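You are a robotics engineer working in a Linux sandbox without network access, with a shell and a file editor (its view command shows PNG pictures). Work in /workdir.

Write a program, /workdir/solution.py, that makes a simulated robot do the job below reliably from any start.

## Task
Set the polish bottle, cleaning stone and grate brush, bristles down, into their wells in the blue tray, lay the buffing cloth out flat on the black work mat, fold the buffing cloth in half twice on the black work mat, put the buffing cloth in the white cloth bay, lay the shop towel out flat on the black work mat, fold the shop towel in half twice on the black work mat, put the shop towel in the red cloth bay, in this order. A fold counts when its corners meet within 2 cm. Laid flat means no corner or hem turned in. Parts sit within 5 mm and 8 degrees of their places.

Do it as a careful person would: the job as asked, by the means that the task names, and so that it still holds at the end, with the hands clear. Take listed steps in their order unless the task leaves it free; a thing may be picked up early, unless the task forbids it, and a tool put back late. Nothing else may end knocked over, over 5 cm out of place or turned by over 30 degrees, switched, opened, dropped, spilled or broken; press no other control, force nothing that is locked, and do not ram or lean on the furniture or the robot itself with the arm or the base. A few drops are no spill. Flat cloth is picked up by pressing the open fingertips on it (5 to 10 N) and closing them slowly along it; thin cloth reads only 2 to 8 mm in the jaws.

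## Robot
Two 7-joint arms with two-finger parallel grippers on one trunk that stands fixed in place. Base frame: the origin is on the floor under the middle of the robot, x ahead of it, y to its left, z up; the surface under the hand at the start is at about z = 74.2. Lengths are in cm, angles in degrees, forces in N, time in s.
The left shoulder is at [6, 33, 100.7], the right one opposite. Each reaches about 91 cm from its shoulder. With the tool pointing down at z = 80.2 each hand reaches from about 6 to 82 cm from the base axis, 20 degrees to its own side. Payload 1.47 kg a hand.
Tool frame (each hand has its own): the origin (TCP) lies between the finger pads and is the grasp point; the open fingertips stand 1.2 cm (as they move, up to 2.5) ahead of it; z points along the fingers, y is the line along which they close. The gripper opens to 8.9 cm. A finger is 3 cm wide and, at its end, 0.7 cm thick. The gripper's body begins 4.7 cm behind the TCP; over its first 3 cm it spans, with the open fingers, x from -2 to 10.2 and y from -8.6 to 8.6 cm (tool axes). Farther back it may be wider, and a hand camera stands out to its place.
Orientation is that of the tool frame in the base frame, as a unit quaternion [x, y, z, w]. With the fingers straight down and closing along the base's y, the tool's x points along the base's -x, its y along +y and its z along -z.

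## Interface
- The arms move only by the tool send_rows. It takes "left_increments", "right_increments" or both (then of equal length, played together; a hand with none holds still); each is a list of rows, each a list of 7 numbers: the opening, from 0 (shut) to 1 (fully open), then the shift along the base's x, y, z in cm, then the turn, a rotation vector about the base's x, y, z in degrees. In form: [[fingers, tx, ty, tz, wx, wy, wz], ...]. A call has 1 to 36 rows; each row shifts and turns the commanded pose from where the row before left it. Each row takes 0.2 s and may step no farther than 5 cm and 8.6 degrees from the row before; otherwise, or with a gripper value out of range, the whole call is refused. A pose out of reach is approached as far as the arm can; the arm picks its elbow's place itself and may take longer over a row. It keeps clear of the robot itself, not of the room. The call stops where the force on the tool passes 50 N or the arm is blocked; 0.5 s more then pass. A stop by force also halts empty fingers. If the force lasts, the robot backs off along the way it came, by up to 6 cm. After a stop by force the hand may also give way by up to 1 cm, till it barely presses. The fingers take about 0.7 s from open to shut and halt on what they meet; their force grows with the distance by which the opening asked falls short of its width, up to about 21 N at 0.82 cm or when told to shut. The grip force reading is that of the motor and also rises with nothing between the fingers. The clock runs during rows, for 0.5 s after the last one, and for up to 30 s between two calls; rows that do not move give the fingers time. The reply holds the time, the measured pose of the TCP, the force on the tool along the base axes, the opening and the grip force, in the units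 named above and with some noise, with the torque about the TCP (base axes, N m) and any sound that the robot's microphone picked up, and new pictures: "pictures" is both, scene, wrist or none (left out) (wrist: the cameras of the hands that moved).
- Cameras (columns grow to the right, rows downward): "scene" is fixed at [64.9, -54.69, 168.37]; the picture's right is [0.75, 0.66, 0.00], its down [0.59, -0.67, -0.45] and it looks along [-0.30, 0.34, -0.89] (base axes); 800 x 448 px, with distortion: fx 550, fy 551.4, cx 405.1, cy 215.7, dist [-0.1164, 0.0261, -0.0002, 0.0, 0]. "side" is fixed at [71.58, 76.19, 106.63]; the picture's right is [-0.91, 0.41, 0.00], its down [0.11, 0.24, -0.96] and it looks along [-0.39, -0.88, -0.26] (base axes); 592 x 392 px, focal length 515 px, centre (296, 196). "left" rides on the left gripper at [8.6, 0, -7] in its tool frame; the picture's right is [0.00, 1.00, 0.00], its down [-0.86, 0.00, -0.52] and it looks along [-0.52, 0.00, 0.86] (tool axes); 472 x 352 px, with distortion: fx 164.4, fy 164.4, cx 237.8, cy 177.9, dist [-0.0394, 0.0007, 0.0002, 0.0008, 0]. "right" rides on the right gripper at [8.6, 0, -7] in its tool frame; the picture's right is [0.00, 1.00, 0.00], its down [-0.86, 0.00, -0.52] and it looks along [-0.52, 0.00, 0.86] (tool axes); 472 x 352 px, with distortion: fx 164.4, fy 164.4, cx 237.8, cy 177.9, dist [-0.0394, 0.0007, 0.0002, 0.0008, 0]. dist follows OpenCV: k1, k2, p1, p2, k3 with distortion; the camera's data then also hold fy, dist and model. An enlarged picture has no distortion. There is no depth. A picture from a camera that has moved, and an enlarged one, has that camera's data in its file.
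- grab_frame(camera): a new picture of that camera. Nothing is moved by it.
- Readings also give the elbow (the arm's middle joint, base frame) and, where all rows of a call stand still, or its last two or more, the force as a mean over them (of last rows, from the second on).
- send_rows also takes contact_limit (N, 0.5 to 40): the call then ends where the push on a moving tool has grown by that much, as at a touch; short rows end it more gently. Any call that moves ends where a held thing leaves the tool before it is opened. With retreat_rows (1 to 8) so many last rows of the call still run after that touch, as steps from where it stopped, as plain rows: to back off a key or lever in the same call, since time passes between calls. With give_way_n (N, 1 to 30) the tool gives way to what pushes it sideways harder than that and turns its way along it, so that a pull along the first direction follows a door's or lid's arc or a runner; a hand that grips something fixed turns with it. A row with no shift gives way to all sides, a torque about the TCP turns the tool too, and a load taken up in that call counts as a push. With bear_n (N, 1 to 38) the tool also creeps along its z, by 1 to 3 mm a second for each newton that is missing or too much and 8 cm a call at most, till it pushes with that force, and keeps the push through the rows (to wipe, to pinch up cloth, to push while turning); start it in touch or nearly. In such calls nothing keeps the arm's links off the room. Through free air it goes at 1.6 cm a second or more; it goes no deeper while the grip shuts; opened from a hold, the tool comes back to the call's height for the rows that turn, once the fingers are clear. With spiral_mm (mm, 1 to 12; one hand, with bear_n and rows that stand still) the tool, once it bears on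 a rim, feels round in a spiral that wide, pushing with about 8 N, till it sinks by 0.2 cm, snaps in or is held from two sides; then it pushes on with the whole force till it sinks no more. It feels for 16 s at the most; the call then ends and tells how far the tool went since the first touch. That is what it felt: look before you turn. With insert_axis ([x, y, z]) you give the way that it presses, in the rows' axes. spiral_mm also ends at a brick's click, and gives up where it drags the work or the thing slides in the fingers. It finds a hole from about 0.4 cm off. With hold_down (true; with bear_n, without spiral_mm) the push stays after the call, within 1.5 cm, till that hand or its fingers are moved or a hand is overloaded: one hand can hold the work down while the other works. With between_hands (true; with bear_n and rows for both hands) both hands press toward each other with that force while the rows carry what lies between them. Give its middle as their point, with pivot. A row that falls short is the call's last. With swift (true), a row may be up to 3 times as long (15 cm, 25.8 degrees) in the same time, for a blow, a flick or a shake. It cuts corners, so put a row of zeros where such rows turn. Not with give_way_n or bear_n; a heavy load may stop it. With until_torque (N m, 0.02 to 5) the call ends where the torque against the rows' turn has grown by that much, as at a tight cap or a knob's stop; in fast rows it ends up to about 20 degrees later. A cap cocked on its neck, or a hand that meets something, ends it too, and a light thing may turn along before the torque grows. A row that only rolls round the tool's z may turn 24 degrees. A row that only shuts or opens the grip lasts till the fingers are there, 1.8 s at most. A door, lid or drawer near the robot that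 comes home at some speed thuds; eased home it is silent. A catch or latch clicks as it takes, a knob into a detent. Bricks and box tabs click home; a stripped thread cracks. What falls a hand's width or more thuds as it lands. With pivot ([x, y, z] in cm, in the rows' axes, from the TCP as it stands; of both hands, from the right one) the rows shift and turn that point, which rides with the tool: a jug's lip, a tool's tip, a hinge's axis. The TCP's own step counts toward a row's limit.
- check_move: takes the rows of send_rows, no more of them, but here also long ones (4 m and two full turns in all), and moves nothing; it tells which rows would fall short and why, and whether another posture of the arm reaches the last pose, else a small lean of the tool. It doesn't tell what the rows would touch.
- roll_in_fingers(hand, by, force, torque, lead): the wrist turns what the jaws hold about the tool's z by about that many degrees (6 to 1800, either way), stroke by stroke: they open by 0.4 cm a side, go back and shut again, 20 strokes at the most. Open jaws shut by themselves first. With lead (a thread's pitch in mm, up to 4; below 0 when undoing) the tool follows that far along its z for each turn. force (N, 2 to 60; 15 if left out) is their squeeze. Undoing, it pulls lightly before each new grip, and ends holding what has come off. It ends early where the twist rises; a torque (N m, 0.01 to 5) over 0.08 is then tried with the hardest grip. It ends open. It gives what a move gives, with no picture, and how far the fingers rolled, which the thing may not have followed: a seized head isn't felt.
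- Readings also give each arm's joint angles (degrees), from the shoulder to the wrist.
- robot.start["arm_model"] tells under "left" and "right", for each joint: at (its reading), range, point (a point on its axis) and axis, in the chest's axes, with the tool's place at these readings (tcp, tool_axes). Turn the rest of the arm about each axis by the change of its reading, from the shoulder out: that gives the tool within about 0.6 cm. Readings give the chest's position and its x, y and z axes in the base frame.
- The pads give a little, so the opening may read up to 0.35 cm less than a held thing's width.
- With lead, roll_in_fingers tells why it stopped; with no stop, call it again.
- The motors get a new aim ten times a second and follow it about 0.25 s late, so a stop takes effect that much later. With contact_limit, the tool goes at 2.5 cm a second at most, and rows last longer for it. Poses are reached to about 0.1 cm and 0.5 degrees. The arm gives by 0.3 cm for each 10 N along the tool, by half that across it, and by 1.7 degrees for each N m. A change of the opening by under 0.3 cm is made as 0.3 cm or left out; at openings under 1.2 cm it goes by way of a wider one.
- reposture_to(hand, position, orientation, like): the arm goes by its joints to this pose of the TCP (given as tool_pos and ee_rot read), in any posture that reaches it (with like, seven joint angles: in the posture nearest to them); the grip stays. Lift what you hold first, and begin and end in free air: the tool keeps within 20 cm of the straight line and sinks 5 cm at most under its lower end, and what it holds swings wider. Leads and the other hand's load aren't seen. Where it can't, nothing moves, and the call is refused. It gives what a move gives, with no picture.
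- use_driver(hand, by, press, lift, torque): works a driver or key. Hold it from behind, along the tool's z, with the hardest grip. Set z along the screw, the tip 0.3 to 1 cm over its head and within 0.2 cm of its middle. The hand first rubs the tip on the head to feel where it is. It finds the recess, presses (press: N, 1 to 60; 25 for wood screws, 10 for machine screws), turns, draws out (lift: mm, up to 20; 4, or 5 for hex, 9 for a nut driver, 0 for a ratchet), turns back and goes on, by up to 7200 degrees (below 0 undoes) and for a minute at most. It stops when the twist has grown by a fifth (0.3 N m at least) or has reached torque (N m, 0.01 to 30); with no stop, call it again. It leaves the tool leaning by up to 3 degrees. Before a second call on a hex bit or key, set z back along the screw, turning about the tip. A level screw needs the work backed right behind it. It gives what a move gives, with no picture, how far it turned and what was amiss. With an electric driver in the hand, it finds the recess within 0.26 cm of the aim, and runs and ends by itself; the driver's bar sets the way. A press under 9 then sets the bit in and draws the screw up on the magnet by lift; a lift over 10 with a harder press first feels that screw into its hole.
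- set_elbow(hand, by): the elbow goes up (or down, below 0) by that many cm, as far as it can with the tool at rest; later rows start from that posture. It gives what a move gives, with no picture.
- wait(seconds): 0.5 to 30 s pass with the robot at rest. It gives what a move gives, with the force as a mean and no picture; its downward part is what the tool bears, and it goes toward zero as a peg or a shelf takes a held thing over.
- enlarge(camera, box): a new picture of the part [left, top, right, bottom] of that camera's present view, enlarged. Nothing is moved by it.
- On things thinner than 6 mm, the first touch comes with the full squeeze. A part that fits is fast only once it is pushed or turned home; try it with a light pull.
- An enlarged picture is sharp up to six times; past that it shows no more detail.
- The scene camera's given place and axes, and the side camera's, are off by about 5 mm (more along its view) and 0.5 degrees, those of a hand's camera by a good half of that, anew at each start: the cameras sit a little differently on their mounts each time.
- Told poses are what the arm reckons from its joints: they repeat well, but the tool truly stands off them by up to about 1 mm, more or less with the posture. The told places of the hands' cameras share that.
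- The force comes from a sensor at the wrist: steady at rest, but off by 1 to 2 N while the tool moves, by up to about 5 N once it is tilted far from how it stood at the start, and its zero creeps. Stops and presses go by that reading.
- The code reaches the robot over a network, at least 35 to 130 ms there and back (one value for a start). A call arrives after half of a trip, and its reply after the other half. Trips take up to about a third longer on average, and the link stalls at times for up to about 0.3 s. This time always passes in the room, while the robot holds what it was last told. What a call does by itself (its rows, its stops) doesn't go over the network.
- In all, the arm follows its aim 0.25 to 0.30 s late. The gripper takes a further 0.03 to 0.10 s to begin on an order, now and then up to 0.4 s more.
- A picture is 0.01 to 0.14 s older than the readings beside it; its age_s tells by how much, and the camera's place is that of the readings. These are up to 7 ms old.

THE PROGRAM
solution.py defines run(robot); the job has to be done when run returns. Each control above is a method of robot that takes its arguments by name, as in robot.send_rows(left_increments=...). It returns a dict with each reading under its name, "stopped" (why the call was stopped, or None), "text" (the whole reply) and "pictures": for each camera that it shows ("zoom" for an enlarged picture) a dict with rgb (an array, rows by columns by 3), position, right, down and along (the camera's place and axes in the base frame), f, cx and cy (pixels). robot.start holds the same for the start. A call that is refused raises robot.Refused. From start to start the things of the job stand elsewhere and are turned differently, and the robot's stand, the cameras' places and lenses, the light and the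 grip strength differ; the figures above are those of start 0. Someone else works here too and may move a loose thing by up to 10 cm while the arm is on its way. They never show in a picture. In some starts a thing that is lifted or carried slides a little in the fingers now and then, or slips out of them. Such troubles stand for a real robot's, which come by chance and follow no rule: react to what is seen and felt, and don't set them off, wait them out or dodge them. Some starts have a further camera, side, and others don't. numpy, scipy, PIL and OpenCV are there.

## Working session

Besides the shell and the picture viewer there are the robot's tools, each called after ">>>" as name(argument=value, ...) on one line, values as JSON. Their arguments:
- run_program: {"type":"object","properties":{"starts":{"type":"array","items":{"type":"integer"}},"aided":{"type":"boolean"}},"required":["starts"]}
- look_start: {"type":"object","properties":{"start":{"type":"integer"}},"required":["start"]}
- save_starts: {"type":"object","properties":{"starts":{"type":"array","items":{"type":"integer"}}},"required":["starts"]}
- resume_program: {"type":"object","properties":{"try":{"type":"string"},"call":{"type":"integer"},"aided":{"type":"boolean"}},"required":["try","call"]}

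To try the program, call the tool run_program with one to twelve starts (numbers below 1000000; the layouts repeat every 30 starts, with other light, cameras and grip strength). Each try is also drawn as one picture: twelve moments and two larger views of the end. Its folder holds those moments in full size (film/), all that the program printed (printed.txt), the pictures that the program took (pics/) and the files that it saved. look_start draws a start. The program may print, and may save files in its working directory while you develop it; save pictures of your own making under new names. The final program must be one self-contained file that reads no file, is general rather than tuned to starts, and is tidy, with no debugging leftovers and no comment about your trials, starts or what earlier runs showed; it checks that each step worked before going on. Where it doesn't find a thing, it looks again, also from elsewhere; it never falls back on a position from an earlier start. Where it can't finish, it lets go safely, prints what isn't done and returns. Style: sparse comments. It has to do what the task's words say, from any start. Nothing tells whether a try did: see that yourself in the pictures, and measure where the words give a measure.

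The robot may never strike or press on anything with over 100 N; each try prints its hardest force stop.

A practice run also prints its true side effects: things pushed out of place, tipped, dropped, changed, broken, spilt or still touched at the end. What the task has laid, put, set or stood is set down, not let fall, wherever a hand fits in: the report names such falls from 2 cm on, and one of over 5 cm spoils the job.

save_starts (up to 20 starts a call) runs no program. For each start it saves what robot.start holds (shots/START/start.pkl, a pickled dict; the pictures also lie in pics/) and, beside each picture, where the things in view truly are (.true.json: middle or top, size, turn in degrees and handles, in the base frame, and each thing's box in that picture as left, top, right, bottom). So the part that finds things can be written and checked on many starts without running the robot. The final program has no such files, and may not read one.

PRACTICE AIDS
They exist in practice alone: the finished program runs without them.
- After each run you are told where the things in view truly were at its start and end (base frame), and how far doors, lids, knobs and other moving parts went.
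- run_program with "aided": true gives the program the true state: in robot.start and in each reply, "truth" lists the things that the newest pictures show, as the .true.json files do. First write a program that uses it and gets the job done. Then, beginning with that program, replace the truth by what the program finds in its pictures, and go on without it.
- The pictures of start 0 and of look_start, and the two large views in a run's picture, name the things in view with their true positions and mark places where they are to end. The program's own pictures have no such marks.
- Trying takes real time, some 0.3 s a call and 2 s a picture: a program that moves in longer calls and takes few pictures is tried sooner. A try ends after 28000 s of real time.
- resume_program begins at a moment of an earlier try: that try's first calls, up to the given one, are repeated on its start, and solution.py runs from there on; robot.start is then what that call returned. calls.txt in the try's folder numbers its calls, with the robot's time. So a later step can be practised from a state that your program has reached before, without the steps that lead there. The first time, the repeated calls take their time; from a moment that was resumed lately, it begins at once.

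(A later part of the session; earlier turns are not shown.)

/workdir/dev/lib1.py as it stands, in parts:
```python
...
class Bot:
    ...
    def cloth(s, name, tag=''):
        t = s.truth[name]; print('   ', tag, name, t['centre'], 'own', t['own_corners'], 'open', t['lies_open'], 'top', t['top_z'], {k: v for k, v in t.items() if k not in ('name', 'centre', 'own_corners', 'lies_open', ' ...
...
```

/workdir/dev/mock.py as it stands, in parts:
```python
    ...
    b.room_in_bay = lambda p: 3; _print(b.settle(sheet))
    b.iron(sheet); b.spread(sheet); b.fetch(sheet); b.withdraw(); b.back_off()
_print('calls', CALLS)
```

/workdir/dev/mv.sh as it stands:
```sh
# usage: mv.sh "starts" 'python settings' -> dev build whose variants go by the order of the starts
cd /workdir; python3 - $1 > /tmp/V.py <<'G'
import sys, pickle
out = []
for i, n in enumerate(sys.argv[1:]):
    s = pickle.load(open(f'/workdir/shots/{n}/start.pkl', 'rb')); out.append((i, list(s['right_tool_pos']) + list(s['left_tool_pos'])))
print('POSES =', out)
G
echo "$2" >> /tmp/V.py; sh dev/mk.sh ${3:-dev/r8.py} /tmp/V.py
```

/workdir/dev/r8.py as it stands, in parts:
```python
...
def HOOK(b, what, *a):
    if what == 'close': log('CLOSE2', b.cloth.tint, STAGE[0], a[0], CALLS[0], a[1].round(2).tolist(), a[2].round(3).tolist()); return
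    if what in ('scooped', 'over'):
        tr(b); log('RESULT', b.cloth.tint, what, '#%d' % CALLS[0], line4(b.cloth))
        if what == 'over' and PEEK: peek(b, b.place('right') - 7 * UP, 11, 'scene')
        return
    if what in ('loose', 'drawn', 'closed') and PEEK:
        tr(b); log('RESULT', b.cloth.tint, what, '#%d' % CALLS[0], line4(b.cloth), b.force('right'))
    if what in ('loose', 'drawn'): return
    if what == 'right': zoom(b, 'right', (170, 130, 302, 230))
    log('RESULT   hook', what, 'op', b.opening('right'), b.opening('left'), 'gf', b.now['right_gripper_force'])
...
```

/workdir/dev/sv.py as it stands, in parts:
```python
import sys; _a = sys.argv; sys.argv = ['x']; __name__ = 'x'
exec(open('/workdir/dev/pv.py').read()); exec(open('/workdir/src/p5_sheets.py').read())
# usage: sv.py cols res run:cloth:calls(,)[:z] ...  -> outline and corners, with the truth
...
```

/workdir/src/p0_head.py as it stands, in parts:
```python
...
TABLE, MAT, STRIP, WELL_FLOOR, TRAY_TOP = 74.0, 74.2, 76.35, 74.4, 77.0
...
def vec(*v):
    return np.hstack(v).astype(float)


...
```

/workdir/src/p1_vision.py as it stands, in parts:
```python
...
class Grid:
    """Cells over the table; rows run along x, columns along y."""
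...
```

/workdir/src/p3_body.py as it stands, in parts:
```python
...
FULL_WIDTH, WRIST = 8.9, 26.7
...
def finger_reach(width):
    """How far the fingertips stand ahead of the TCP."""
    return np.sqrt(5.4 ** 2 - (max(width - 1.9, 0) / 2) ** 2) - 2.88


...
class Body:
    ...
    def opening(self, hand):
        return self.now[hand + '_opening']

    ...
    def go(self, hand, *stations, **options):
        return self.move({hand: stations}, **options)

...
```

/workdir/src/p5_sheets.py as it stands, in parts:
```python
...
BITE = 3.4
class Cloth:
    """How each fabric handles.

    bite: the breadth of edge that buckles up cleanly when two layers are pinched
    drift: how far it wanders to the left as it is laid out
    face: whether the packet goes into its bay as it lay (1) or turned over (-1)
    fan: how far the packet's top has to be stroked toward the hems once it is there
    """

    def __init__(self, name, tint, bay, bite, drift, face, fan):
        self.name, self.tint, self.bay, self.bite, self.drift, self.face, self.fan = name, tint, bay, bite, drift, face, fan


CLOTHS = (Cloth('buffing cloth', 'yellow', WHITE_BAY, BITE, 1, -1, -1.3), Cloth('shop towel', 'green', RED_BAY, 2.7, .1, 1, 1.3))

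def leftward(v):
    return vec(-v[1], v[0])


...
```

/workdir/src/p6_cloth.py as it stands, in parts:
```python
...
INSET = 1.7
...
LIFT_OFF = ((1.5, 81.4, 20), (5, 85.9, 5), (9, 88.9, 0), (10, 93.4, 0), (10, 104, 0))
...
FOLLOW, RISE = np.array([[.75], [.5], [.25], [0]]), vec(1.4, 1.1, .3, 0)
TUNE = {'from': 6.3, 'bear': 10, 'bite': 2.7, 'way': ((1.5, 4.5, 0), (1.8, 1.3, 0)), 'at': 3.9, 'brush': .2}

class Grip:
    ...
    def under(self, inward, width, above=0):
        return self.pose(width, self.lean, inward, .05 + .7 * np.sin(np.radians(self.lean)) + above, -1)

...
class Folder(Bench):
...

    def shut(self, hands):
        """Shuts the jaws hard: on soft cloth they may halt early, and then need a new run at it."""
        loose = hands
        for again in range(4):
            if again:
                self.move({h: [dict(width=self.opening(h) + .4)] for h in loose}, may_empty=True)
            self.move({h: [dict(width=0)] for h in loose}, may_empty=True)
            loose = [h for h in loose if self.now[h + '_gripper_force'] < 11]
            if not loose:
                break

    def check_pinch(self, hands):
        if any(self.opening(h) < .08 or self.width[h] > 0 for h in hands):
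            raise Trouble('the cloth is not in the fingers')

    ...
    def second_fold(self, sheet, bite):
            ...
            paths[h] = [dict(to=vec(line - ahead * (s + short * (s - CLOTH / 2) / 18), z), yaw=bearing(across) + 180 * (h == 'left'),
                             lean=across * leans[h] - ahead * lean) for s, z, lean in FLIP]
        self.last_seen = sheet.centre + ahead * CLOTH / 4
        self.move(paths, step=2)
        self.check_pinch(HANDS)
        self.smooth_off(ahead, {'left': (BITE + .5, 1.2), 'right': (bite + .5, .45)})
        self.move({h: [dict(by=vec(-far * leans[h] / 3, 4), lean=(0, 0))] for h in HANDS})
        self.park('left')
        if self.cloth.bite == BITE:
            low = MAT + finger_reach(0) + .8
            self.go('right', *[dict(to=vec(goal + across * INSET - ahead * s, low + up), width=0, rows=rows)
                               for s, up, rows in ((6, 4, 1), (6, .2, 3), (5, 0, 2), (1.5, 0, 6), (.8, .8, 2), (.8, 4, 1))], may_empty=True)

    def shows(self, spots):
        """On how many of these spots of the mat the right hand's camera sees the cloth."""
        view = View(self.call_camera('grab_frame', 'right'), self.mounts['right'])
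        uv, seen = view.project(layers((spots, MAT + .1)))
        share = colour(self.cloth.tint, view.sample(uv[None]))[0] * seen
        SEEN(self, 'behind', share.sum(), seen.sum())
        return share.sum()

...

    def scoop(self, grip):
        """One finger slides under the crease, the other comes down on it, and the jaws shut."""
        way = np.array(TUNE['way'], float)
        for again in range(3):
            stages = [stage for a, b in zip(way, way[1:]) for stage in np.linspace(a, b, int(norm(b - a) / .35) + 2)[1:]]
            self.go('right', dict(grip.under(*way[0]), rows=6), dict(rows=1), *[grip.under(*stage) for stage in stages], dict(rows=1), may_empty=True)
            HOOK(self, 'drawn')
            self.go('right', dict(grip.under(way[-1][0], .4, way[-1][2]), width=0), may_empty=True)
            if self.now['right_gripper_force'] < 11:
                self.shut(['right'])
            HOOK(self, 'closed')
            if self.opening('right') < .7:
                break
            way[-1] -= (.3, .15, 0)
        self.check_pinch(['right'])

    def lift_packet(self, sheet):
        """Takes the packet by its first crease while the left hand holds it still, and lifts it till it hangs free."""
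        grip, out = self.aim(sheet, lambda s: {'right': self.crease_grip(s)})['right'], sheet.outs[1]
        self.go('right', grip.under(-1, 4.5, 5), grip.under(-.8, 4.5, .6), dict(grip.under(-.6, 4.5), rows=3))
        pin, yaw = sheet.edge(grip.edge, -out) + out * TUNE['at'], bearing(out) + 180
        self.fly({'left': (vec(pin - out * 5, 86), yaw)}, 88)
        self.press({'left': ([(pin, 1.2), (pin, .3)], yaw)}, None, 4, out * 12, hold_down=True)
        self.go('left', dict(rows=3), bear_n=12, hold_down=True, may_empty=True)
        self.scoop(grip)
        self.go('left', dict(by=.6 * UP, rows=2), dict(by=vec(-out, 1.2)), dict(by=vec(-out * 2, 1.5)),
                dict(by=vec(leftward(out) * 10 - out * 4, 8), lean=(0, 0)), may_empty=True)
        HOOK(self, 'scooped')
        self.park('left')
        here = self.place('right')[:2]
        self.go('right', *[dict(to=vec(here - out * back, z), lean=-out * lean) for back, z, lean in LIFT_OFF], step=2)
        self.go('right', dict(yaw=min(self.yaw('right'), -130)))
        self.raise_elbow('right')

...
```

View /workdir/view/m.png

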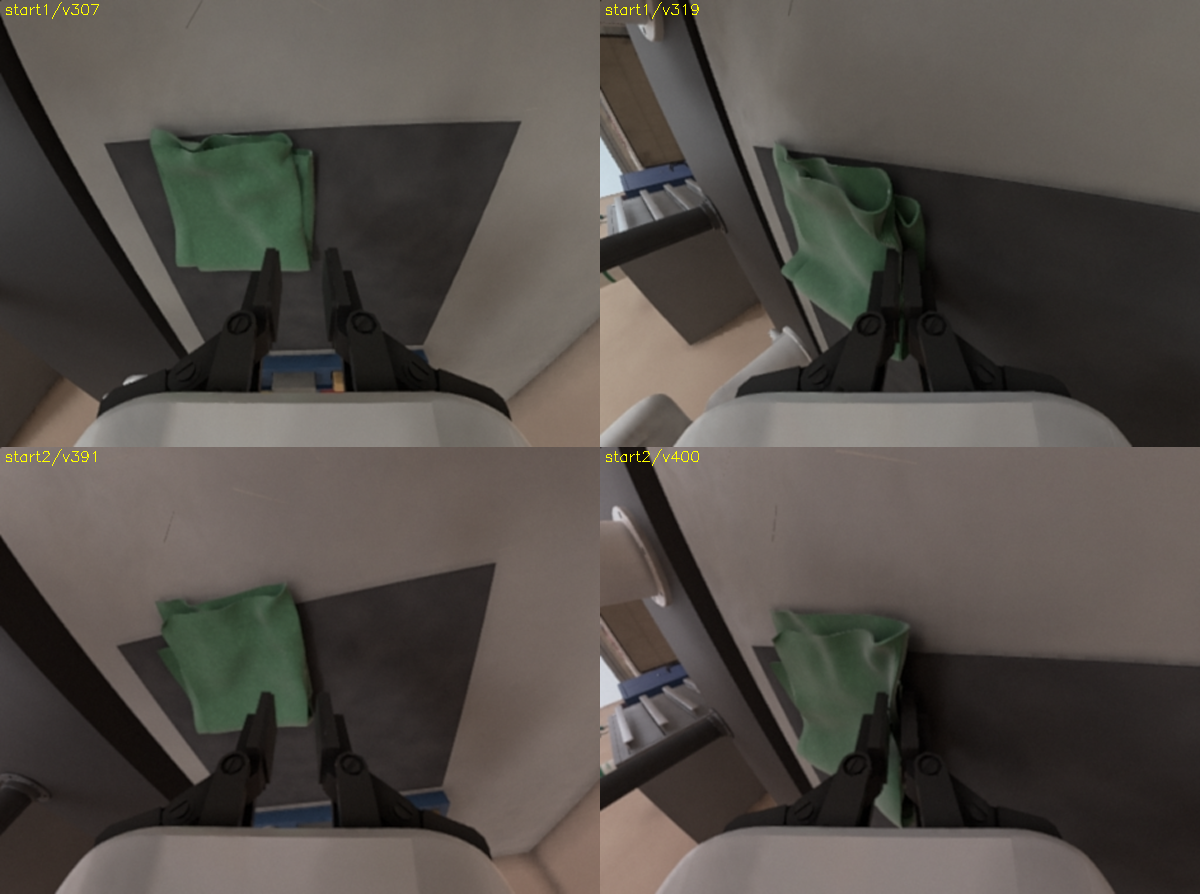

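```bash
cd /workdir; python3 - <<'E'
p='src/p6_cloth.py'; s=open(p).read()
def rep(a,b):
    global s
    assert s.count(a)==1,(s.count(a),a)
    s=s.replace(a,b)
rep('''    def shut(self, hands):''','''    def shut(self, hands, thickest=FULL_WIDTH):''')
rep('''if self.now[h + '_gripper_force'] < 11]
''','''if self.now[h + '_gripper_force'] < 11 or self.opening(h) > thickest]
''')
a=s.index("    def scoop(self, grip):"); b=s.index("    def lift_packet")
s=s[:a]+'''    def scoop(self, grip):
        """One finger slides under the crease, the other comes down on it, and the jaws shut on both its loops."""
        first, last = vec(1.5, 4.5), vec(1.8, 1.3)
        for again in range(3):
            stages = [grip.under(*stage) for stage in np.linspace(first, last, 11)]
            self.go('right', dict(stages[0], rows=6), dict(rows=1), *stages[1:], dict(rows=1), may_empty=True)
            HOOK(self, 'drawn')
            self.go('right', dict(grip.under(last[0], .4), width=0), may_empty=True)
            if self.now['right_gripper_force'] < 11 or self.opening('right') > .55:
                self.shut(['right'], .55)
            HOOK(self, 'closed')
            if self.opening('right') > .7:
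                last -= (.3, .15)
            elif self.opening('right') < self.cloth.packed and not again:
                self.go('right', dict(grip.under(last[0], 4.5), rows=4), dict(grip.under(-1, 4.5), rows=5), may_empty=True)
                first[0], last[0] = 2.1, 2.4
            else:
                break
        self.check_pinch(['right'])

'''+s[b:]
rep('''        self.go('right', *[dict(to=vec(here - out * back, z), lean=-out * lean) for back, z, lean in LIFT_OFF], step=2)
''','''        stations = [dict(to=vec(here - out * back, z), lean=-out * lean) for back, z, lean in LIFT_OFF]
        self.go('right', *stations[:2], step=2)
        self.shows(grip.edge + Grid((-1.8, 0), (-.3, 5), .25).xy.reshape(-1, 2) @ (out, leftward(out)))
        self.go('right', *stations[2:], step=2)
''')
rep('''        if self.cloth.bite == BITE:
            low = MAT + finger_reach(0) + .8
            self.go('right', *[dict(to=vec(goal + across * INSET - ahead * s, low + up), width=0, rows=rows)
                               for s, up, rows in ((6, 4, 1), (6, .2, 3), (5, 0, 2), (1.5, 0, 6), (.8, .8, 2), (.8, 4, 1))], may_empty=True)
''','''        HOOK(self, 'unbrushed')
        low = MAT + finger_reach(0) + (.8 if self.cloth.bite == BITE else TUNE['low'])
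        self.go('right', *[dict(to=vec(goal + across * INSET - ahead * s, low + up), width=0, rows=rows)
                           for s, up, rows in ((6, 4, 1), (6, .2, 3), (5, 0, 2), (1.5, 0, 6), (.8, .8, 2), (.8, 4, 1))], may_empty=True)
''')
rep("TUNE = {'from': 6.3, 'bear': 10, 'bite': 2.7, 'way': ((1.5, 4.5, 0), (1.8, 1.3, 0)), 'at': 3.9, 'brush': .2}","TUNE = {'from': 6.3, 'bear': 6, 'bite': 2.2, 'at': 3.9, 'brush': .2, 'low': .55}")
open(p,'w').write(s)
p='src/p5_sheets.py'; s=open(p).read()
rep("    face: whether the packet goes into its bay as it lay (1) or turned over (-1)\n","    packed: the least opening of the jaws on both loops of a packet's crease\n")
rep("drift, face, fan):","drift, packed, fan):")
rep("self.drift, self.face, self.fan = name, tint, bay, bite, drift, face, fan","self.drift, self.packed, self.fan = name, tint, bay, bite, drift, packed, fan")
rep("BITE, 1, -1, -1.3)","BITE, 1, .215, -1.3)")
rep("2.7, .1, 1, 1.3)","2.2, .1, .255, 1.3)")
open(p,'w').write(s)
p='dev/r8.py'; s=open(p).read()
rep("if what in ('scooped', 'over'):","if what in ('scooped', 'over', 'unbrushed'):")
open(p,'w').write(s)
E
cat dev/tb.py; sh dev/mv.sh "3 10 14 15 4 2 1 11 0 9 8 7" "VARIANTS=[dict(bear=6,bite=2.2),dict(bear=8,bite=2.2),dict(bear=6,bite=1.9)]"; sed -i 's/b.iron(sheet); b.spread/b.iron(sheet); b.draw_back(sheet, 2); b.spread/' dev/mock.py; python3 dev/mock.py
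```

```text
"""tb.py RUN tint stages: corner offsets from c0 as (hem, open edge) outward, in mm"""
import sys, re, glob, ast, numpy as np
run, tint, stages = sys.argv[1], sys.argv[2], sys.argv[3].split(',')
for d in sorted(sum((glob.glob(f'/workdir/runs/{r}_*') for r in run.split(',')), []), key=lambda d: (d[:17], int(d.split('start')[1]))):
    out, cur = [d.split('start')[1].rjust(2)], None
    for l in open(d + '/log.txt'):
        w = l.split()
        if l.startswith('RESULT variant') and 'v' in stages: out.append(','.join(str(v) for v in ast.literal_eval(l[15:]).values()))
        if l.startswith('pack ('): cur = 'yellow' if 'buffing' in l else 'green'
        if cur != tint: continue
        if l.startswith('PRINT') and 'P' in stages: out.append('!' + l.split(': ', 1)[-1][:28].strip() + '!')
        if not l.startswith('RESULT'): continue
        if w[1] == 'hook' and w[2] in stages: out.append(f'{w[2][0].upper()}{w[5 if w[2] == "left" else 4]}')
        if w[1] == 'weave' and 'weave' in stages: out.append('w' + re.sub(r'\s+', ' ', l[15:].strip()).replace('score ', '').replace('guess-c', 'g').replace('err ', ''))
        if w[1] == tint and w[2] in stages:
            if w[2] == 'fold1': out.append(f'1:{w[4]}{w[5]}'); continue
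            rel = np.array(ast.literal_eval(w[7])); inbay = w[2] in ('bay', 'square', 'over', 'end'); s = 1 if tint == 'green' else -1
            r = np.c_[s * rel[:, 1], s * rel[:, 0], rel[:, 2]] if inbay else np.c_[-rel[:, 0], rel[:, 1], rel[:, 2]]
            r = np.round(r * 10).astype(int)
            out.append(f'{w[2][:3]}({r[0,0]},{r[0,1]},{r[0,2]}|{r[1,0]},{r[1,1]},{r[1,2]}|{r[2,0]},{r[2,1]}){w[9]}')
    print(' '.join(out))
False
2.121320343559642
None
False
2.121320343559642
None
calls [288]
```

>>> run_program(starts=[3,10,14,15,4,2,1,11,0,9,8,7], aided=true)

```text
start 3: the program ran to its end; ended at 749 s after 426 calls; force stops 0; side effects: none; picture: runs/116_start3/film.png
truly, at the start (base frame, cm): polish bottle middle [64.3, -3.0, 80.1], turned 178.0 degrees; cleaning stone middle [56.7, 7.2, 76.3], turned 52.0 degrees; grate brush middle [49.4, -6.0, 76.1], turned 103.0 degrees; buffing cloth middle [47.0, 32.6, 74.6], its own corners [[36.5, 46.2, 74.1], [38.3, 19.6, 74.1], [56.9, 19.1, 74.1], [56.5, 45.3, 74.1]], 62% lying open; black work mat top [55.6, -1.1, 74.2], turned -90.0 degrees; white cloth bay top [46.6, -35.3, 74.3], turned -90.0 degrees; shop towel middle [73.2, 37.6, 74.8], its own corners [[62.5, 48.4, 74.1], [64.8, 22.3, 74.1], [86.0, 28.1, 74.1], [80.1, 53.2, 74.1]], 61% lying open; red cloth bay top [64.6, -35.3, 74.3], turned -90.0 degrees; care kit tray middle [55.6, -32.1, 75.5], turned -90.0 degrees
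truly, at the end (base frame, cm): polish bottle middle [42.9, -22.4, 80.3], turned 178.0 degrees; cleaning stone middle [51.4, -22.5, 76.5], turned 90.0 degrees; grate brush middle [65.1, -22.6, 76.3], turned 90.0 degrees; buffing cloth middle [46.9, -34.1, 75.0], its own corners [[39.0, -39.0, 74.7], [40.9, -38.1, 74.5], [38.4, -39.9, 74.5], [39.8, -41.0, 74.5]], 27% lying open; black work mat top [55.6, -1.1, 74.2], turned -90.0 degrees; white cloth bay top [46.6, -35.3, 74.3], turned -90.0 degrees; shop towel middle [65.6, -32.6, 76.2], its own corners [[71.1, -31.1, 75.8], [68.0, -37.2, 74.9], [70.0, -38.1, 74.5], [69.6, -32.6, 74.5]], 21% lying open; red cloth bay top [64.6, -35.4, 74.3], turned -90.0 degrees; care kit tray middle [55.6, -32.2, 75.5], turned -90.0 degrees
shop towel: a layer has stayed on the mat

start 10: the program ran to its end; ended at 759 s after 424 calls; force stops 0; side effects: none; picture: runs/116_start10/film.png
truly, at the start (base frame, cm): polish bottle middle [54.4, -2.2, 80.1], turned -38.0 degrees; cleaning stone middle [45.6, -12.7, 76.3], turned -79.0 degrees; grate brush middle [68.0, 2.0, 76.1], turned 46.0 degrees; buffing cloth middle [39.8, 32.7, 74.6], its own corners [[29.5, 46.2, 74.1], [30.7, 20.0, 74.1], [49.5, 19.0, 74.1], [49.7, 45.1, 74.1]], 63% lying open; black work mat top [50.6, -1.1, 74.2], turned -90.0 degrees; white cloth bay top [41.6, -35.3, 74.3], turned -90.0 degrees; shop towel middle [64.3, 35.2, 74.9], its own corners [[55.5, 47.7, 74.1], [53.2, 21.6, 74.2], [75.3, 23.6, 74.1], [73.8, 49.3, 74.1]], 61% lying open; red cloth bay top [59.6, -35.3, 74.3], turned -90.0 degrees; care kit tray middle [50.6, -32.1, 75.5], turned -90.0 degrees
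truly, at the end (base frame, cm): polish bottle middle [37.9, -22.6, 80.3], turned -38.0 degrees; cleaning stone middle [46.6, -22.6, 76.5], turned -90.0 degrees; grate brush middle [60.0, -22.7, 76.3], turned 90.0 degrees; buffing cloth middle [41.6, -34.3, 75.1], its own corners [[34.8, -40.2, 75.0], [36.1, -38.4, 74.5], [33.0, -40.2, 74.7], [34.8, -40.5, 74.5]], 25% lying open; black work mat top [50.6, -1.1, 74.2], turned -90.0 degrees; white cloth bay top [41.6, -35.3, 74.3], turned -90.0 degrees; shop towel middle [62.1, -34.3, 75.7], its own corners [[62.8, -29.0, 74.5], [64.2, -35.3, 77.6], [67.6, -39.9, 76.1], [63.2, -32.5, 74.5]], 24% lying open; red cloth bay top [59.6, -35.4, 74.3], turned -90.0 degrees; care kit tray middle [50.6, -32.2, 75.5], turned -90.0 degrees
shop towel: a layer has stayed on the mat

start 14: the program ran to its end; ended at 735 s after 428 calls; force stops 0; side effects: none; picture: runs/116_start14/film.png
truly, at the start (base frame, cm): polish bottle middle [48.1, -0.5, 80.1], turned 104.0 degrees; cleaning stone middle [65.7, -17.7, 76.3], turned -140.0 degrees; grate brush middle [50.8, -12.7, 76.1], turned -134.0 degrees; buffing cloth middle [42.0, 27.6, 74.6], its own corners [[31.5, 41.2, 74.1], [33.3, 14.6, 74.1], [51.9, 14.1, 74.1], [51.5, 40.3, 74.1]], 62% lying open; black work mat top [50.6, -6.1, 74.2], turned -90.0 degrees; white cloth bay top [41.6, -40.3, 74.3], turned -90.0 degrees; shop towel middle [67.3, 32.7, 74.9], its own corners [[59.7, 45.9, 74.1], [55.0, 20.2, 74.2], [77.2, 20.3, 74.1], [78.0, 45.9, 74.1]], 61% lying open; red cloth bay top [59.6, -40.3, 74.3], turned -90.0 degrees; care kit tray middle [50.6, -37.1, 75.5], turned -90.0 degrees
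truly, at the end (base frame, cm): polish bottle middle [37.8, -27.6, 80.3], turned 103.0 degrees; cleaning stone middle [46.5, -27.6, 76.5], turned -90.0 degrees; grate brush middle [60.1, -27.6, 76.3], turned -90.0 degrees; buffing cloth middle [41.9, -39.7, 75.0], its own corners [[34.2, -45.3, 74.5], [34.9, -44.7, 74.5], [32.9, -43.2, 74.5], [34.5, -45.5, 74.5]], 26% lying open; black work mat top [50.6, -6.1, 74.2], turned -90.0 degrees; white cloth bay top [41.6, -40.4, 74.3], turned -90.0 degrees; shop towel middle [60.9, -38.2, 76.5], its own corners [[66.7, -32.7, 75.5], [64.9, -46.0, 74.7], [65.2, -45.7, 74.6], [67.2, -34.4, 74.5]], 26% lying open; red cloth bay top [59.6, -40.4, 74.3], turned -90.0 degrees; care kit tray middle [50.6, -37.2, 75.5], turned -90.0 degrees
buffing cloth: the cloth is not where it was
shop towel: a layer has stayed on the mat
shop towel: a layer has stayed on the mat

start 15: the program ran to its end; ended at 691 s after 387 calls; force stops 0; side effects: none; picture: runs/116_start15/film.png
truly, at the start (base frame, cm): polish bottle middle [43.8, -10.1, 80.1], turned 174.0 degrees; cleaning stone middle [41.4, -3.0, 76.3], turned -124.0 degrees; grate brush middle [55.3, -4.0, 76.1], turned -67.0 degrees; buffing cloth middle [35.2, 33.0, 74.6], its own corners [[24.3, 46.2, 74.1], [26.6, 19.9, 74.1], [45.3, 19.6, 74.1], [44.7, 45.7, 74.1]], 63% lying open; black work mat top [45.6, -1.1, 74.2], turned -90.0 degrees; white cloth bay top [36.6, -35.3, 74.3], turned -90.0 degrees; shop towel middle [64.2, 35.2, 74.9], its own corners [[59.2, 49.6, 74.1], [49.9, 25.0, 74.2], [71.7, 21.1, 74.1], [77.2, 46.3, 74.1]], 61% lying open; red cloth bay top [54.6, -35.3, 74.3], turned -90.0 degrees; care kit tray middle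 [45.6, -32.1, 75.5], turned -90.0 degrees
truly, at the end (base frame, cm): polish bottle middle [32.9, -22.6, 80.3], turned 174.0 degrees; cleaning stone middle [41.5, -22.6, 76.5], turned -90.0 degrees; grate brush middle [55.2, -22.6, 76.4], turned -90.0 degrees; buffing cloth middle [36.6, -34.1, 75.0], its own corners [[30.1, -40.2, 75.0], [29.8, -40.2, 74.5], [29.8, -41.7, 74.5], [30.3, -40.1, 74.9]], 27% lying open; black work mat top [45.6, -1.1, 74.2], turned -90.0 degrees; white cloth bay top [36.5, -35.4, 74.3], turned -90.0 degrees; shop towel middle [56.3, -33.7, 76.1], its own corners [[57.6, -27.1, 74.6], [56.9, -41.7, 75.1], [58.5, -44.2, 74.5], [59.3, -30.4, 74.5]], 28% lying open; red cloth bay top [54.5, -35.4, 74.3], turned -90.0 degrees; care kit tray middle [45.5, -32.2, 75.5], turned -90.0 degrees
buffing cloth: the cloth is not where it was
shop towel: a layer has stayed on the mat

start 4: the program ran to its end; ended at 473 s after 271 calls; force stops 0; side effects: none; picture: runs/116_start4/film.png
truly, at the start (base frame, cm): polish bottle middle [56.8, -22.2, 80.1], turned -102.0 degrees; cleaning stone middle [62.2, -15.7, 76.3], turned 70.0 degrees; grate brush middle [44.0, -12.4, 76.1], turned -144.0 degrees; buffing cloth middle [40.4, 25.0, 74.6], its own corners [[29.4, 38.0, 74.1], [31.9, 11.9, 74.1], [50.7, 11.8, 74.1], [49.8, 37.8, 74.1]], 62% lying open; black work mat top [50.6, -11.1, 74.2], turned -90.0 degrees; white cloth bay top [41.6, -45.3, 74.3], turned -90.0 degrees; shop towel middle [66.2, 22.2, 74.8], its own corners [[58.3, 35.3, 74.1], [54.2, 9.5, 74.2], [76.5, 10.0, 74.1], [76.7, 35.6, 74.1]], 61% lying open; red cloth bay top [59.6, -45.3, 74.3], turned -90.0 degrees; care kit tray middle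 [50.6, -42.1, 75.5], turned -90.0 degrees
truly, at the end (base frame, cm): polish bottle middle [37.8, -32.5, 80.3], turned -103.0 degrees; cleaning stone middle [46.4, -32.6, 76.5], turned 90.0 degrees; grate brush middle [60.0, -32.6, 76.3], turned -90.0 degrees; buffing cloth middle [41.3, -1.7, 74.7], its own corners [[35.9, 5.7, 74.3], [46.6, -5.6, 75.8], [32.9, 5.5, 75.5], [34.1, 4.2, 74.8]], 29% lying open; black work mat top [50.6, -11.1, 74.2], turned -90.0 degrees; white cloth bay top [41.6, -45.3, 74.3], turned -90.0 degrees; shop towel middle [66.2, 22.2, 74.8], its own corners [[58.3, 35.3, 74.1], [54.2, 9.5, 74.2], [76.5, 10.0, 74.1], [76.7, 35.6, 74.1]], 61% lying open; red cloth bay top [59.6, -45.3, 74.3], turned -90.0 degrees; care kit tray middle [50.6, -42.1, 75.5], turned -90.0 degrees
buffing cloth: the cloth is not where it was
buffing cloth: the two layers are not both in the fingers
buffing cloth: the two layers are not both in the fingers

start 2: the program ran to its end; ended at 631 s after 378 calls; force stops 0; side effects: none; picture: runs/116_start2/film.png
truly, at the start (base frame, cm): polish bottle middle [43.4, 13.4, 80.1], turned 151.0 degrees; cleaning stone middle [55.3, 2.2, 76.3], turned -63.0 degrees; grate brush middle [44.3, -4.5, 76.1], turned -144.0 degrees; buffing cloth middle [35.1, 41.8, 74.6], its own corners [[25.0, 55.5, 74.1], [25.4, 29.5, 74.1], [44.5, 28.0, 74.1], [45.3, 54.0, 74.1]], 62% lying open; black work mat top [45.6, 3.9, 74.2], turned -90.0 degrees; white cloth bay top [36.6, -30.3, 74.3], turned -90.0 degrees; shop towel middle [65.0, 41.6, 74.8], its own corners [[55.4, 53.5, 74.1], [55.0, 27.3, 74.2], [76.9, 30.8, 74.1], [73.5, 56.4, 74.1]], 61% lying open; red cloth bay top [54.6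, -30.3, 74.3], turned -90.0 degrees; care kit tray middle [45.6, -27.1, 75.5], turned -90.0 degrees
truly, at the end (base frame, cm): polish bottle middle [32.9, -17.5, 80.3], turned 151.0 degrees; cleaning stone middle [41.7, -17.5, 76.5], turned -90.0 degrees; grate brush middle [55.1, -17.5, 76.3], turned -90.0 degrees; buffing cloth middle [37.2, -28.8, 75.0], its own corners [[30.6, -35.7, 74.8], [30.7, -33.4, 74.5], [31.1, -36.5, 74.5], [31.2, -35.7, 74.8]], 26% lying open; black work mat top [45.6, 3.9, 74.2], turned -90.0 degrees; white cloth bay top [36.6, -30.3, 74.3], turned -90.0 degrees; shop towel middle [55.9, -28.8, 75.6], its own corners [[59.9, -23.4, 74.5], [59.6, -34.7, 76.2], [61.1, -34.7, 75.1], [61.4, -24.8, 75.6]], 26% lying open; red cloth bay top [54.6, -30.4, 74.3], turned -90.0 degrees; care kit tray middle [45.6, -27.1, 75.5], turned -90.0 degrees
shop towel: a layer has stayed on the mat

start 1: the program ran to its end; ended at 625 s after 354 calls; force stops 0; side effects: none; picture: runs/116_start1/film.png
truly, at the start (base frame, cm): polish bottle middle [43.7, 3.0, 80.1], turned -26.0 degrees; cleaning stone middle [37.0, -5.3, 76.3], turned 163.0 degrees; grate brush middle [52.6, -4.1, 76.1], turned 173.0 degrees; buffing cloth middle [30.0, 30.7, 74.5], its own corners [[19.8, 44.4, 74.1], [20.4, 18.2, 74.1], [39.2, 16.7, 74.1], [40.4, 42.9, 74.1]], 64% lying open; black work mat top [40.6, -1.1, 74.2], turned -90.0 degrees; white cloth bay top [31.6, -35.3, 74.3], turned -90.0 degrees; shop towel middle [53.9, 38.5, 74.8], its own corners [[45.8, 51.4, 74.1], [42.3, 25.4, 74.1], [64.4, 26.4, 74.1], [64.1, 52.2, 74.1]], 61% lying open; red cloth bay top [49.6, -35.3, 74.3], turned -90.0 degrees; care kit tray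 middle [40.6, -32.1, 75.5], turned -90.0 degrees; polish carton middle [80.2, 44.1, 80.5], turned -88.0 degrees
truly, at the end (base frame, cm): polish bottle middle [27.6, -22.6, 80.3], turned -20.0 degrees; cleaning stone middle [36.4, -22.6, 76.5], turned 90.0 degrees; grate brush middle [49.8, -22.5, 76.3], turned 90.0 degrees; buffing cloth middle [28.6, -33.7, 76.0], its own corners [[29.0, -36.6, 74.4], [24.2, -36.9, 76.8], [20.9, -35.4, 77.1], [26.2, -32.4, 74.5]], 23% lying open; black work mat top [40.6, -1.1, 74.2], turned -90.0 degrees; white cloth bay top [31.3, -35.3, 74.3], turned -90.0 degrees; shop towel middle [49.1, -35.1, 75.1], its own corners [[56.1, -41.2, 74.5], [54.8, -42.0, 75.2], [54.3, -43.7, 74.5], [55.9, -40.3, 75.4]], 28% lying open; red cloth bay top [49.3, -35.4, 74.3], turned -90.0 degrees; care kit tray middle [40.3, -32.2, 75.5], turned -90.0 degrees; polish carton middle [80.2, 44.1, 80.5], turned -88.0 degrees
shop towel: a layer has stayed on the mat

start 11: the program ran to its end; ended at 685 s after 396 calls; force stops 0; side effects: none; picture: runs/116_start11/film.png
truly, at the start (base frame, cm): polish bottle middle [68.6, 0.9, 80.1], turned -104.0 degrees; cleaning stone middle [51.9, 8.5, 76.3], turned 107.0 degrees; grate brush middle [43.6, 2.1, 76.1], turned -6.0 degrees; buffing cloth middle [47.0, 32.6, 74.6], its own corners [[36.5, 46.2, 74.1], [38.3, 19.6, 74.1], [56.9, 19.1, 74.1], [56.5, 45.3, 74.1]], 62% lying open; black work mat top [55.6, -1.1, 74.2], turned -90.0 degrees; white cloth bay top [46.6, -35.3, 74.3], turned -90.0 degrees; shop towel middle [70.9, 32.0, 74.8], its own corners [[63.9, 45.5, 74.1], [58.3, 20.0, 74.2], [80.6, 19.3, 74.1], [82.1, 44.9, 74.1]], 61% lying open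; red cloth bay top [64.6, -35.3, 74.3], turned -90.0 degrees; care kit tray middle [55.6, -32.1, 75.5], turned -90.0 degrees
truly, at the end (base frame, cm): polish bottle middle [42.4, -22.5, 80.3], turned -105.0 degrees; cleaning stone middle [51.2, -22.6, 76.5], turned 90.0 degrees; grate brush middle [64.7, -22.6, 76.3], turned -91.0 degrees; buffing cloth middle [46.8, -33.8, 75.0], its own corners [[38.7, -38.4, 74.7], [39.9, -38.2, 74.5], [38.4, -38.7, 74.5], [39.0, -39.2, 74.6]], 26% lying open; black work mat top [55.6, -1.1, 74.2], turned -90.0 degrees; white cloth bay top [46.1, -35.3, 74.3], turned -90.0 degrees; shop towel middle [64.6, -32.0, 76.2], its own corners [[67.0, -30.4, 74.8], [67.8, -40.1, 76.4], [67.2, -41.3, 74.5], [69.3, -29.9, 74.5]], 26% lying open; red cloth bay top [64.1, -35.4, 74.3], turned -90.0 degrees; care kit tray middle [55.1, -32.2, 75.5], turned -90.0 degrees
shop towel: a layer has stayed on the mat

start 0: the program ran to its end; ended at 669 s after 382 calls; force stops 0; side effects: none; picture: runs/116_start0/film.png
truly, at the start (base frame, cm): polish bottle middle [46.0, -0.5, 80.1], turned 168.0 degrees; cleaning stone middle [33.0, -6.5, 76.3], turned -17.0 degrees; grate brush middle [51.1, -21.3, 76.1], turned -60.0 degrees; buffing cloth middle [29.9, 26.3, 74.5], its own corners [[19.6, 39.8, 74.1], [20.8, 13.5, 74.1], [39.4, 12.4, 74.1], [40.0, 38.9, 74.1]], 64% lying open; black work mat top [40.6, -11.1, 74.2], turned -90.0 degrees; white cloth bay top [31.6, -45.3, 74.3], turned -90.0 degrees; shop towel middle [59.6, 26.7, 74.9], its own corners [[54.1, 40.9, 74.1], [45.8, 15.9, 74.2], [67.5, 12.9, 74.1], [72.2, 38.2, 74.1]], 61% lying open; red cloth bay top [49.6, -45.3, 74.3], turned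 -90.0 degrees; care kit tray middle [40.6, -42.1, 75.5], turned -90.0 degrees
truly, at the end (base frame, cm): polish bottle middle [27.8, -32.6, 80.3], turned 167.0 degrees; cleaning stone middle [36.5, -32.5, 76.5], turned -90.0 degrees; grate brush middle [49.9, -32.6, 76.3], turned -90.0 degrees; buffing cloth middle [31.0, -43.3, 75.3], its own corners [[25.5, -50.1, 74.6], [25.4, -43.8, 74.4], [22.9, -49.7, 75.2], [26.0, -49.9, 74.6]], 27% lying open; black work mat top [40.6, -11.1, 74.2], turned -90.0 degrees; white cloth bay top [31.6, -45.4, 74.3], turned -90.0 degrees; shop towel middle [50.1, -44.6, 75.1], its own corners [[56.8, -51.2, 74.5], [56.6, -51.0, 75.0], [56.6, -51.7, 74.7], [56.3, -51.1, 74.7]], 25% lying open; red cloth bay top [49.6, -45.3, 74.3], turned -90.0 degrees; care kit tray middle [40.6, -42.2, 75.5], turned -90.0 degrees; polish carton middle [80.2, 34.1, 80.5], turned -88.0 degrees; gas valve middle [46.2, 76.1, 77.1], turned -90.0 degrees

start 9: the program ran to its end; ended at 782 s after 447 calls; force stops 0; side effects: none; picture: runs/116_start9/film.png
truly, at the start (base frame, cm): polish bottle middle [46.0, 8.9, 80.1], turned 34.0 degrees; cleaning stone middle [59.8, 9.8, 76.3], turned 100.0 degrees; grate brush middle [42.6, -1.7, 76.1], turned 109.0 degrees; buffing cloth middle [35.0, 39.1, 74.6], its own corners [[24.5, 52.5, 74.1], [26.0, 26.3, 74.1], [44.7, 25.4, 74.1], [44.8, 51.5, 74.1]], 62% lying open; black work mat top [45.6, 3.9, 74.2], turned -90.0 degrees; white cloth bay top [36.6, -30.3, 74.3], turned -90.0 degrees; shop towel middle [61.6, 38.3, 74.8], its own corners [[51.3, 49.6, 74.1], [52.5, 23.3, 74.2], [74.0, 28.2, 74.1], [69.1, 53.6, 74.1]], 60% lying open; red cloth bay top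 [54.6, -30.3, 74.3], turned -90.0 degrees; care kit tray middle [45.6, -27.1, 75.5], turned -90.0 degrees
truly, at the end (base frame, cm): polish bottle middle [32.7, -17.4, 80.3], turned 34.0 degrees; cleaning stone middle [41.4, -17.6, 76.5], turned 90.0 degrees; grate brush middle [55.0, -17.5, 76.3], turned 90.0 degrees; buffing cloth middle [36.9, -29.5, 74.8], its own corners [[29.2, -34.2, 74.8], [30.7, -35.4, 74.4], [28.8, -35.2, 74.5], [29.7, -35.4, 74.8]], 28% lying open; black work mat top [45.6, 3.9, 74.2], turned -90.0 degrees; white cloth bay top [36.4, -30.3, 74.3], turned -90.0 degrees; shop towel middle [54.5, -27.7, 75.1], its own corners [[61.6, -33.4, 74.5], [60.9, -33.2, 75.4], [60.7, -35.7, 74.5], [60.7, -34.1, 74.7]], 27% lying open; red cloth bay top [54.4, -30.4, 74.3], turned -90.0 degrees; care kit tray middle [45.4, -27.2, 75.5], turned -90.0 degrees

start 8: the program ran to its end; ended at 695 s after 395 calls; force stops 0; side effects: none; picture: runs/116_start8/film.png
truly, at the start (base frame, cm): polish bottle middle [54.2, -4.1, 80.1], turned 105.0 degrees; cleaning stone middle [52.4, -17.3, 76.3], turned -41.0 degrees; grate brush middle [35.8, -12.0, 76.1], turned 14.0 degrees; buffing cloth middle [37.0, 22.6, 74.6], its own corners [[26.5, 36.2, 74.1], [28.3, 9.6, 74.1], [46.9, 9.1, 74.1], [46.5, 35.3, 74.1]], 62% lying open; black work mat top [45.6, -11.1, 74.2], turned -90.0 degrees; white cloth bay top [36.6, -45.3, 74.3], turned -90.0 degrees; shop towel middle [62.3, 23.3, 74.9], its own corners [[54.3, 36.2, 74.1], [50.6, 10.3, 74.2], [72.7, 11.2, 74.1], [72.6, 36.9, 74.1]], 61% lying open; red cloth bay top [54.6, -45.3, 74.3], turned -90.0 degrees; care kit tray middle [45.6, -42.1, 75.5], turned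 -90.0 degrees
truly, at the end (base frame, cm): polish bottle middle [32.7, -32.5, 80.3], turned 105.0 degrees; cleaning stone middle [41.3, -32.6, 76.5], turned -90.0 degrees; grate brush middle [54.8, -32.6, 76.3], turned 89.0 degrees; buffing cloth middle [35.8, -45.1, 75.0], its own corners [[28.5, -51.0, 74.5], [28.9, -50.2, 74.5], [27.5, -48.0, 75.9], [29.1, -51.6, 74.5]], 26% lying open; black work mat top [45.6, -11.1, 74.2], turned -90.0 degrees; white cloth bay top [36.3, -45.3, 74.3], turned -90.0 degrees; shop towel middle [54.7, -44.6, 75.2], its own corners [[61.2, -51.0, 74.5], [59.1, -51.9, 75.0], [58.1, -53.4, 74.5], [60.9, -50.8, 75.5]], 29% lying open; red cloth bay top [54.3, -45.4, 74.3], turned -90.0 degrees; care kit tray middle [45.3, -42.2, 75.5], turned -90.0 degrees; gas valve middle [44.0, 76.1, 77.1], turned -90.0 degrees; gas valve middle [51.2, 76.1, 77.1], turned -90.0 degrees
shop towel: the cloth is not where it was
shop towel: a layer has stayed on the mat

start 7: the program ran to its end; ended at 601 s after 351 calls; force stops 0; side effects: none; picture: runs/116_start7/film.png
truly, at the start (base frame, cm): polish bottle middle [64.0, -5.3, 80.1], turned 24.0 degrees; cleaning stone middle [53.5, -17.0, 76.3], turned -14.0 degrees; grate brush middle [48.7, 1.5, 76.1], turned 29.0 degrees; buffing cloth middle [42.0, 22.6, 74.6], its own corners [[31.5, 36.2, 74.1], [33.3, 9.6, 74.1], [51.9, 9.1, 74.1], [51.5, 35.3, 74.1]], 62% lying open; black work mat top [50.6, -11.1, 74.2], turned -90.0 degrees; white cloth bay top [41.6, -45.3, 74.3], turned -90.0 degrees; shop towel middle [67.4, 27.7, 74.8], its own corners [[61.5, 41.7, 74.1], [54.0, 16.5, 74.2], [75.7, 14.1, 74.1], [79.5, 39.6, 74.1]], 61% lying open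; red cloth bay top [59.6, -45.3, 74.3], turned -90.0 degrees; care kit tray middle [50.6, -42.1, 75.5], turned -90.0 degrees
truly, at the end (base frame, cm): polish bottle middle [37.7, -32.5, 80.3], turned 24.0 degrees; cleaning stone middle [46.3, -32.4, 76.5], turned -90.0 degrees; grate brush middle [59.9, -32.6, 76.3], turned 90.0 degrees; buffing cloth middle [41.3, -43.6, 75.0], its own corners [[35.5, -50.1, 74.9], [35.3, -50.8, 74.5], [36.0, -52.5, 74.5], [37.2, -50.3, 75.0]], 29% lying open; black work mat top [50.6, -11.1, 74.2], turned -90.0 degrees; white cloth bay top [41.4, -45.3, 74.3], turned -90.0 degrees; shop towel middle [60.5, -43.0, 76.0], its own corners [[63.5, -38.2, 74.5], [64.5, -50.6, 75.2], [66.2, -50.8, 74.5], [65.5, -41.0, 74.5]], 26% lying open; red cloth bay top [59.4, -45.4, 74.3], turned -90.0 degrees; care kit tray middle [50.4, -42.1, 75.5], turned -90.0 degrees
```

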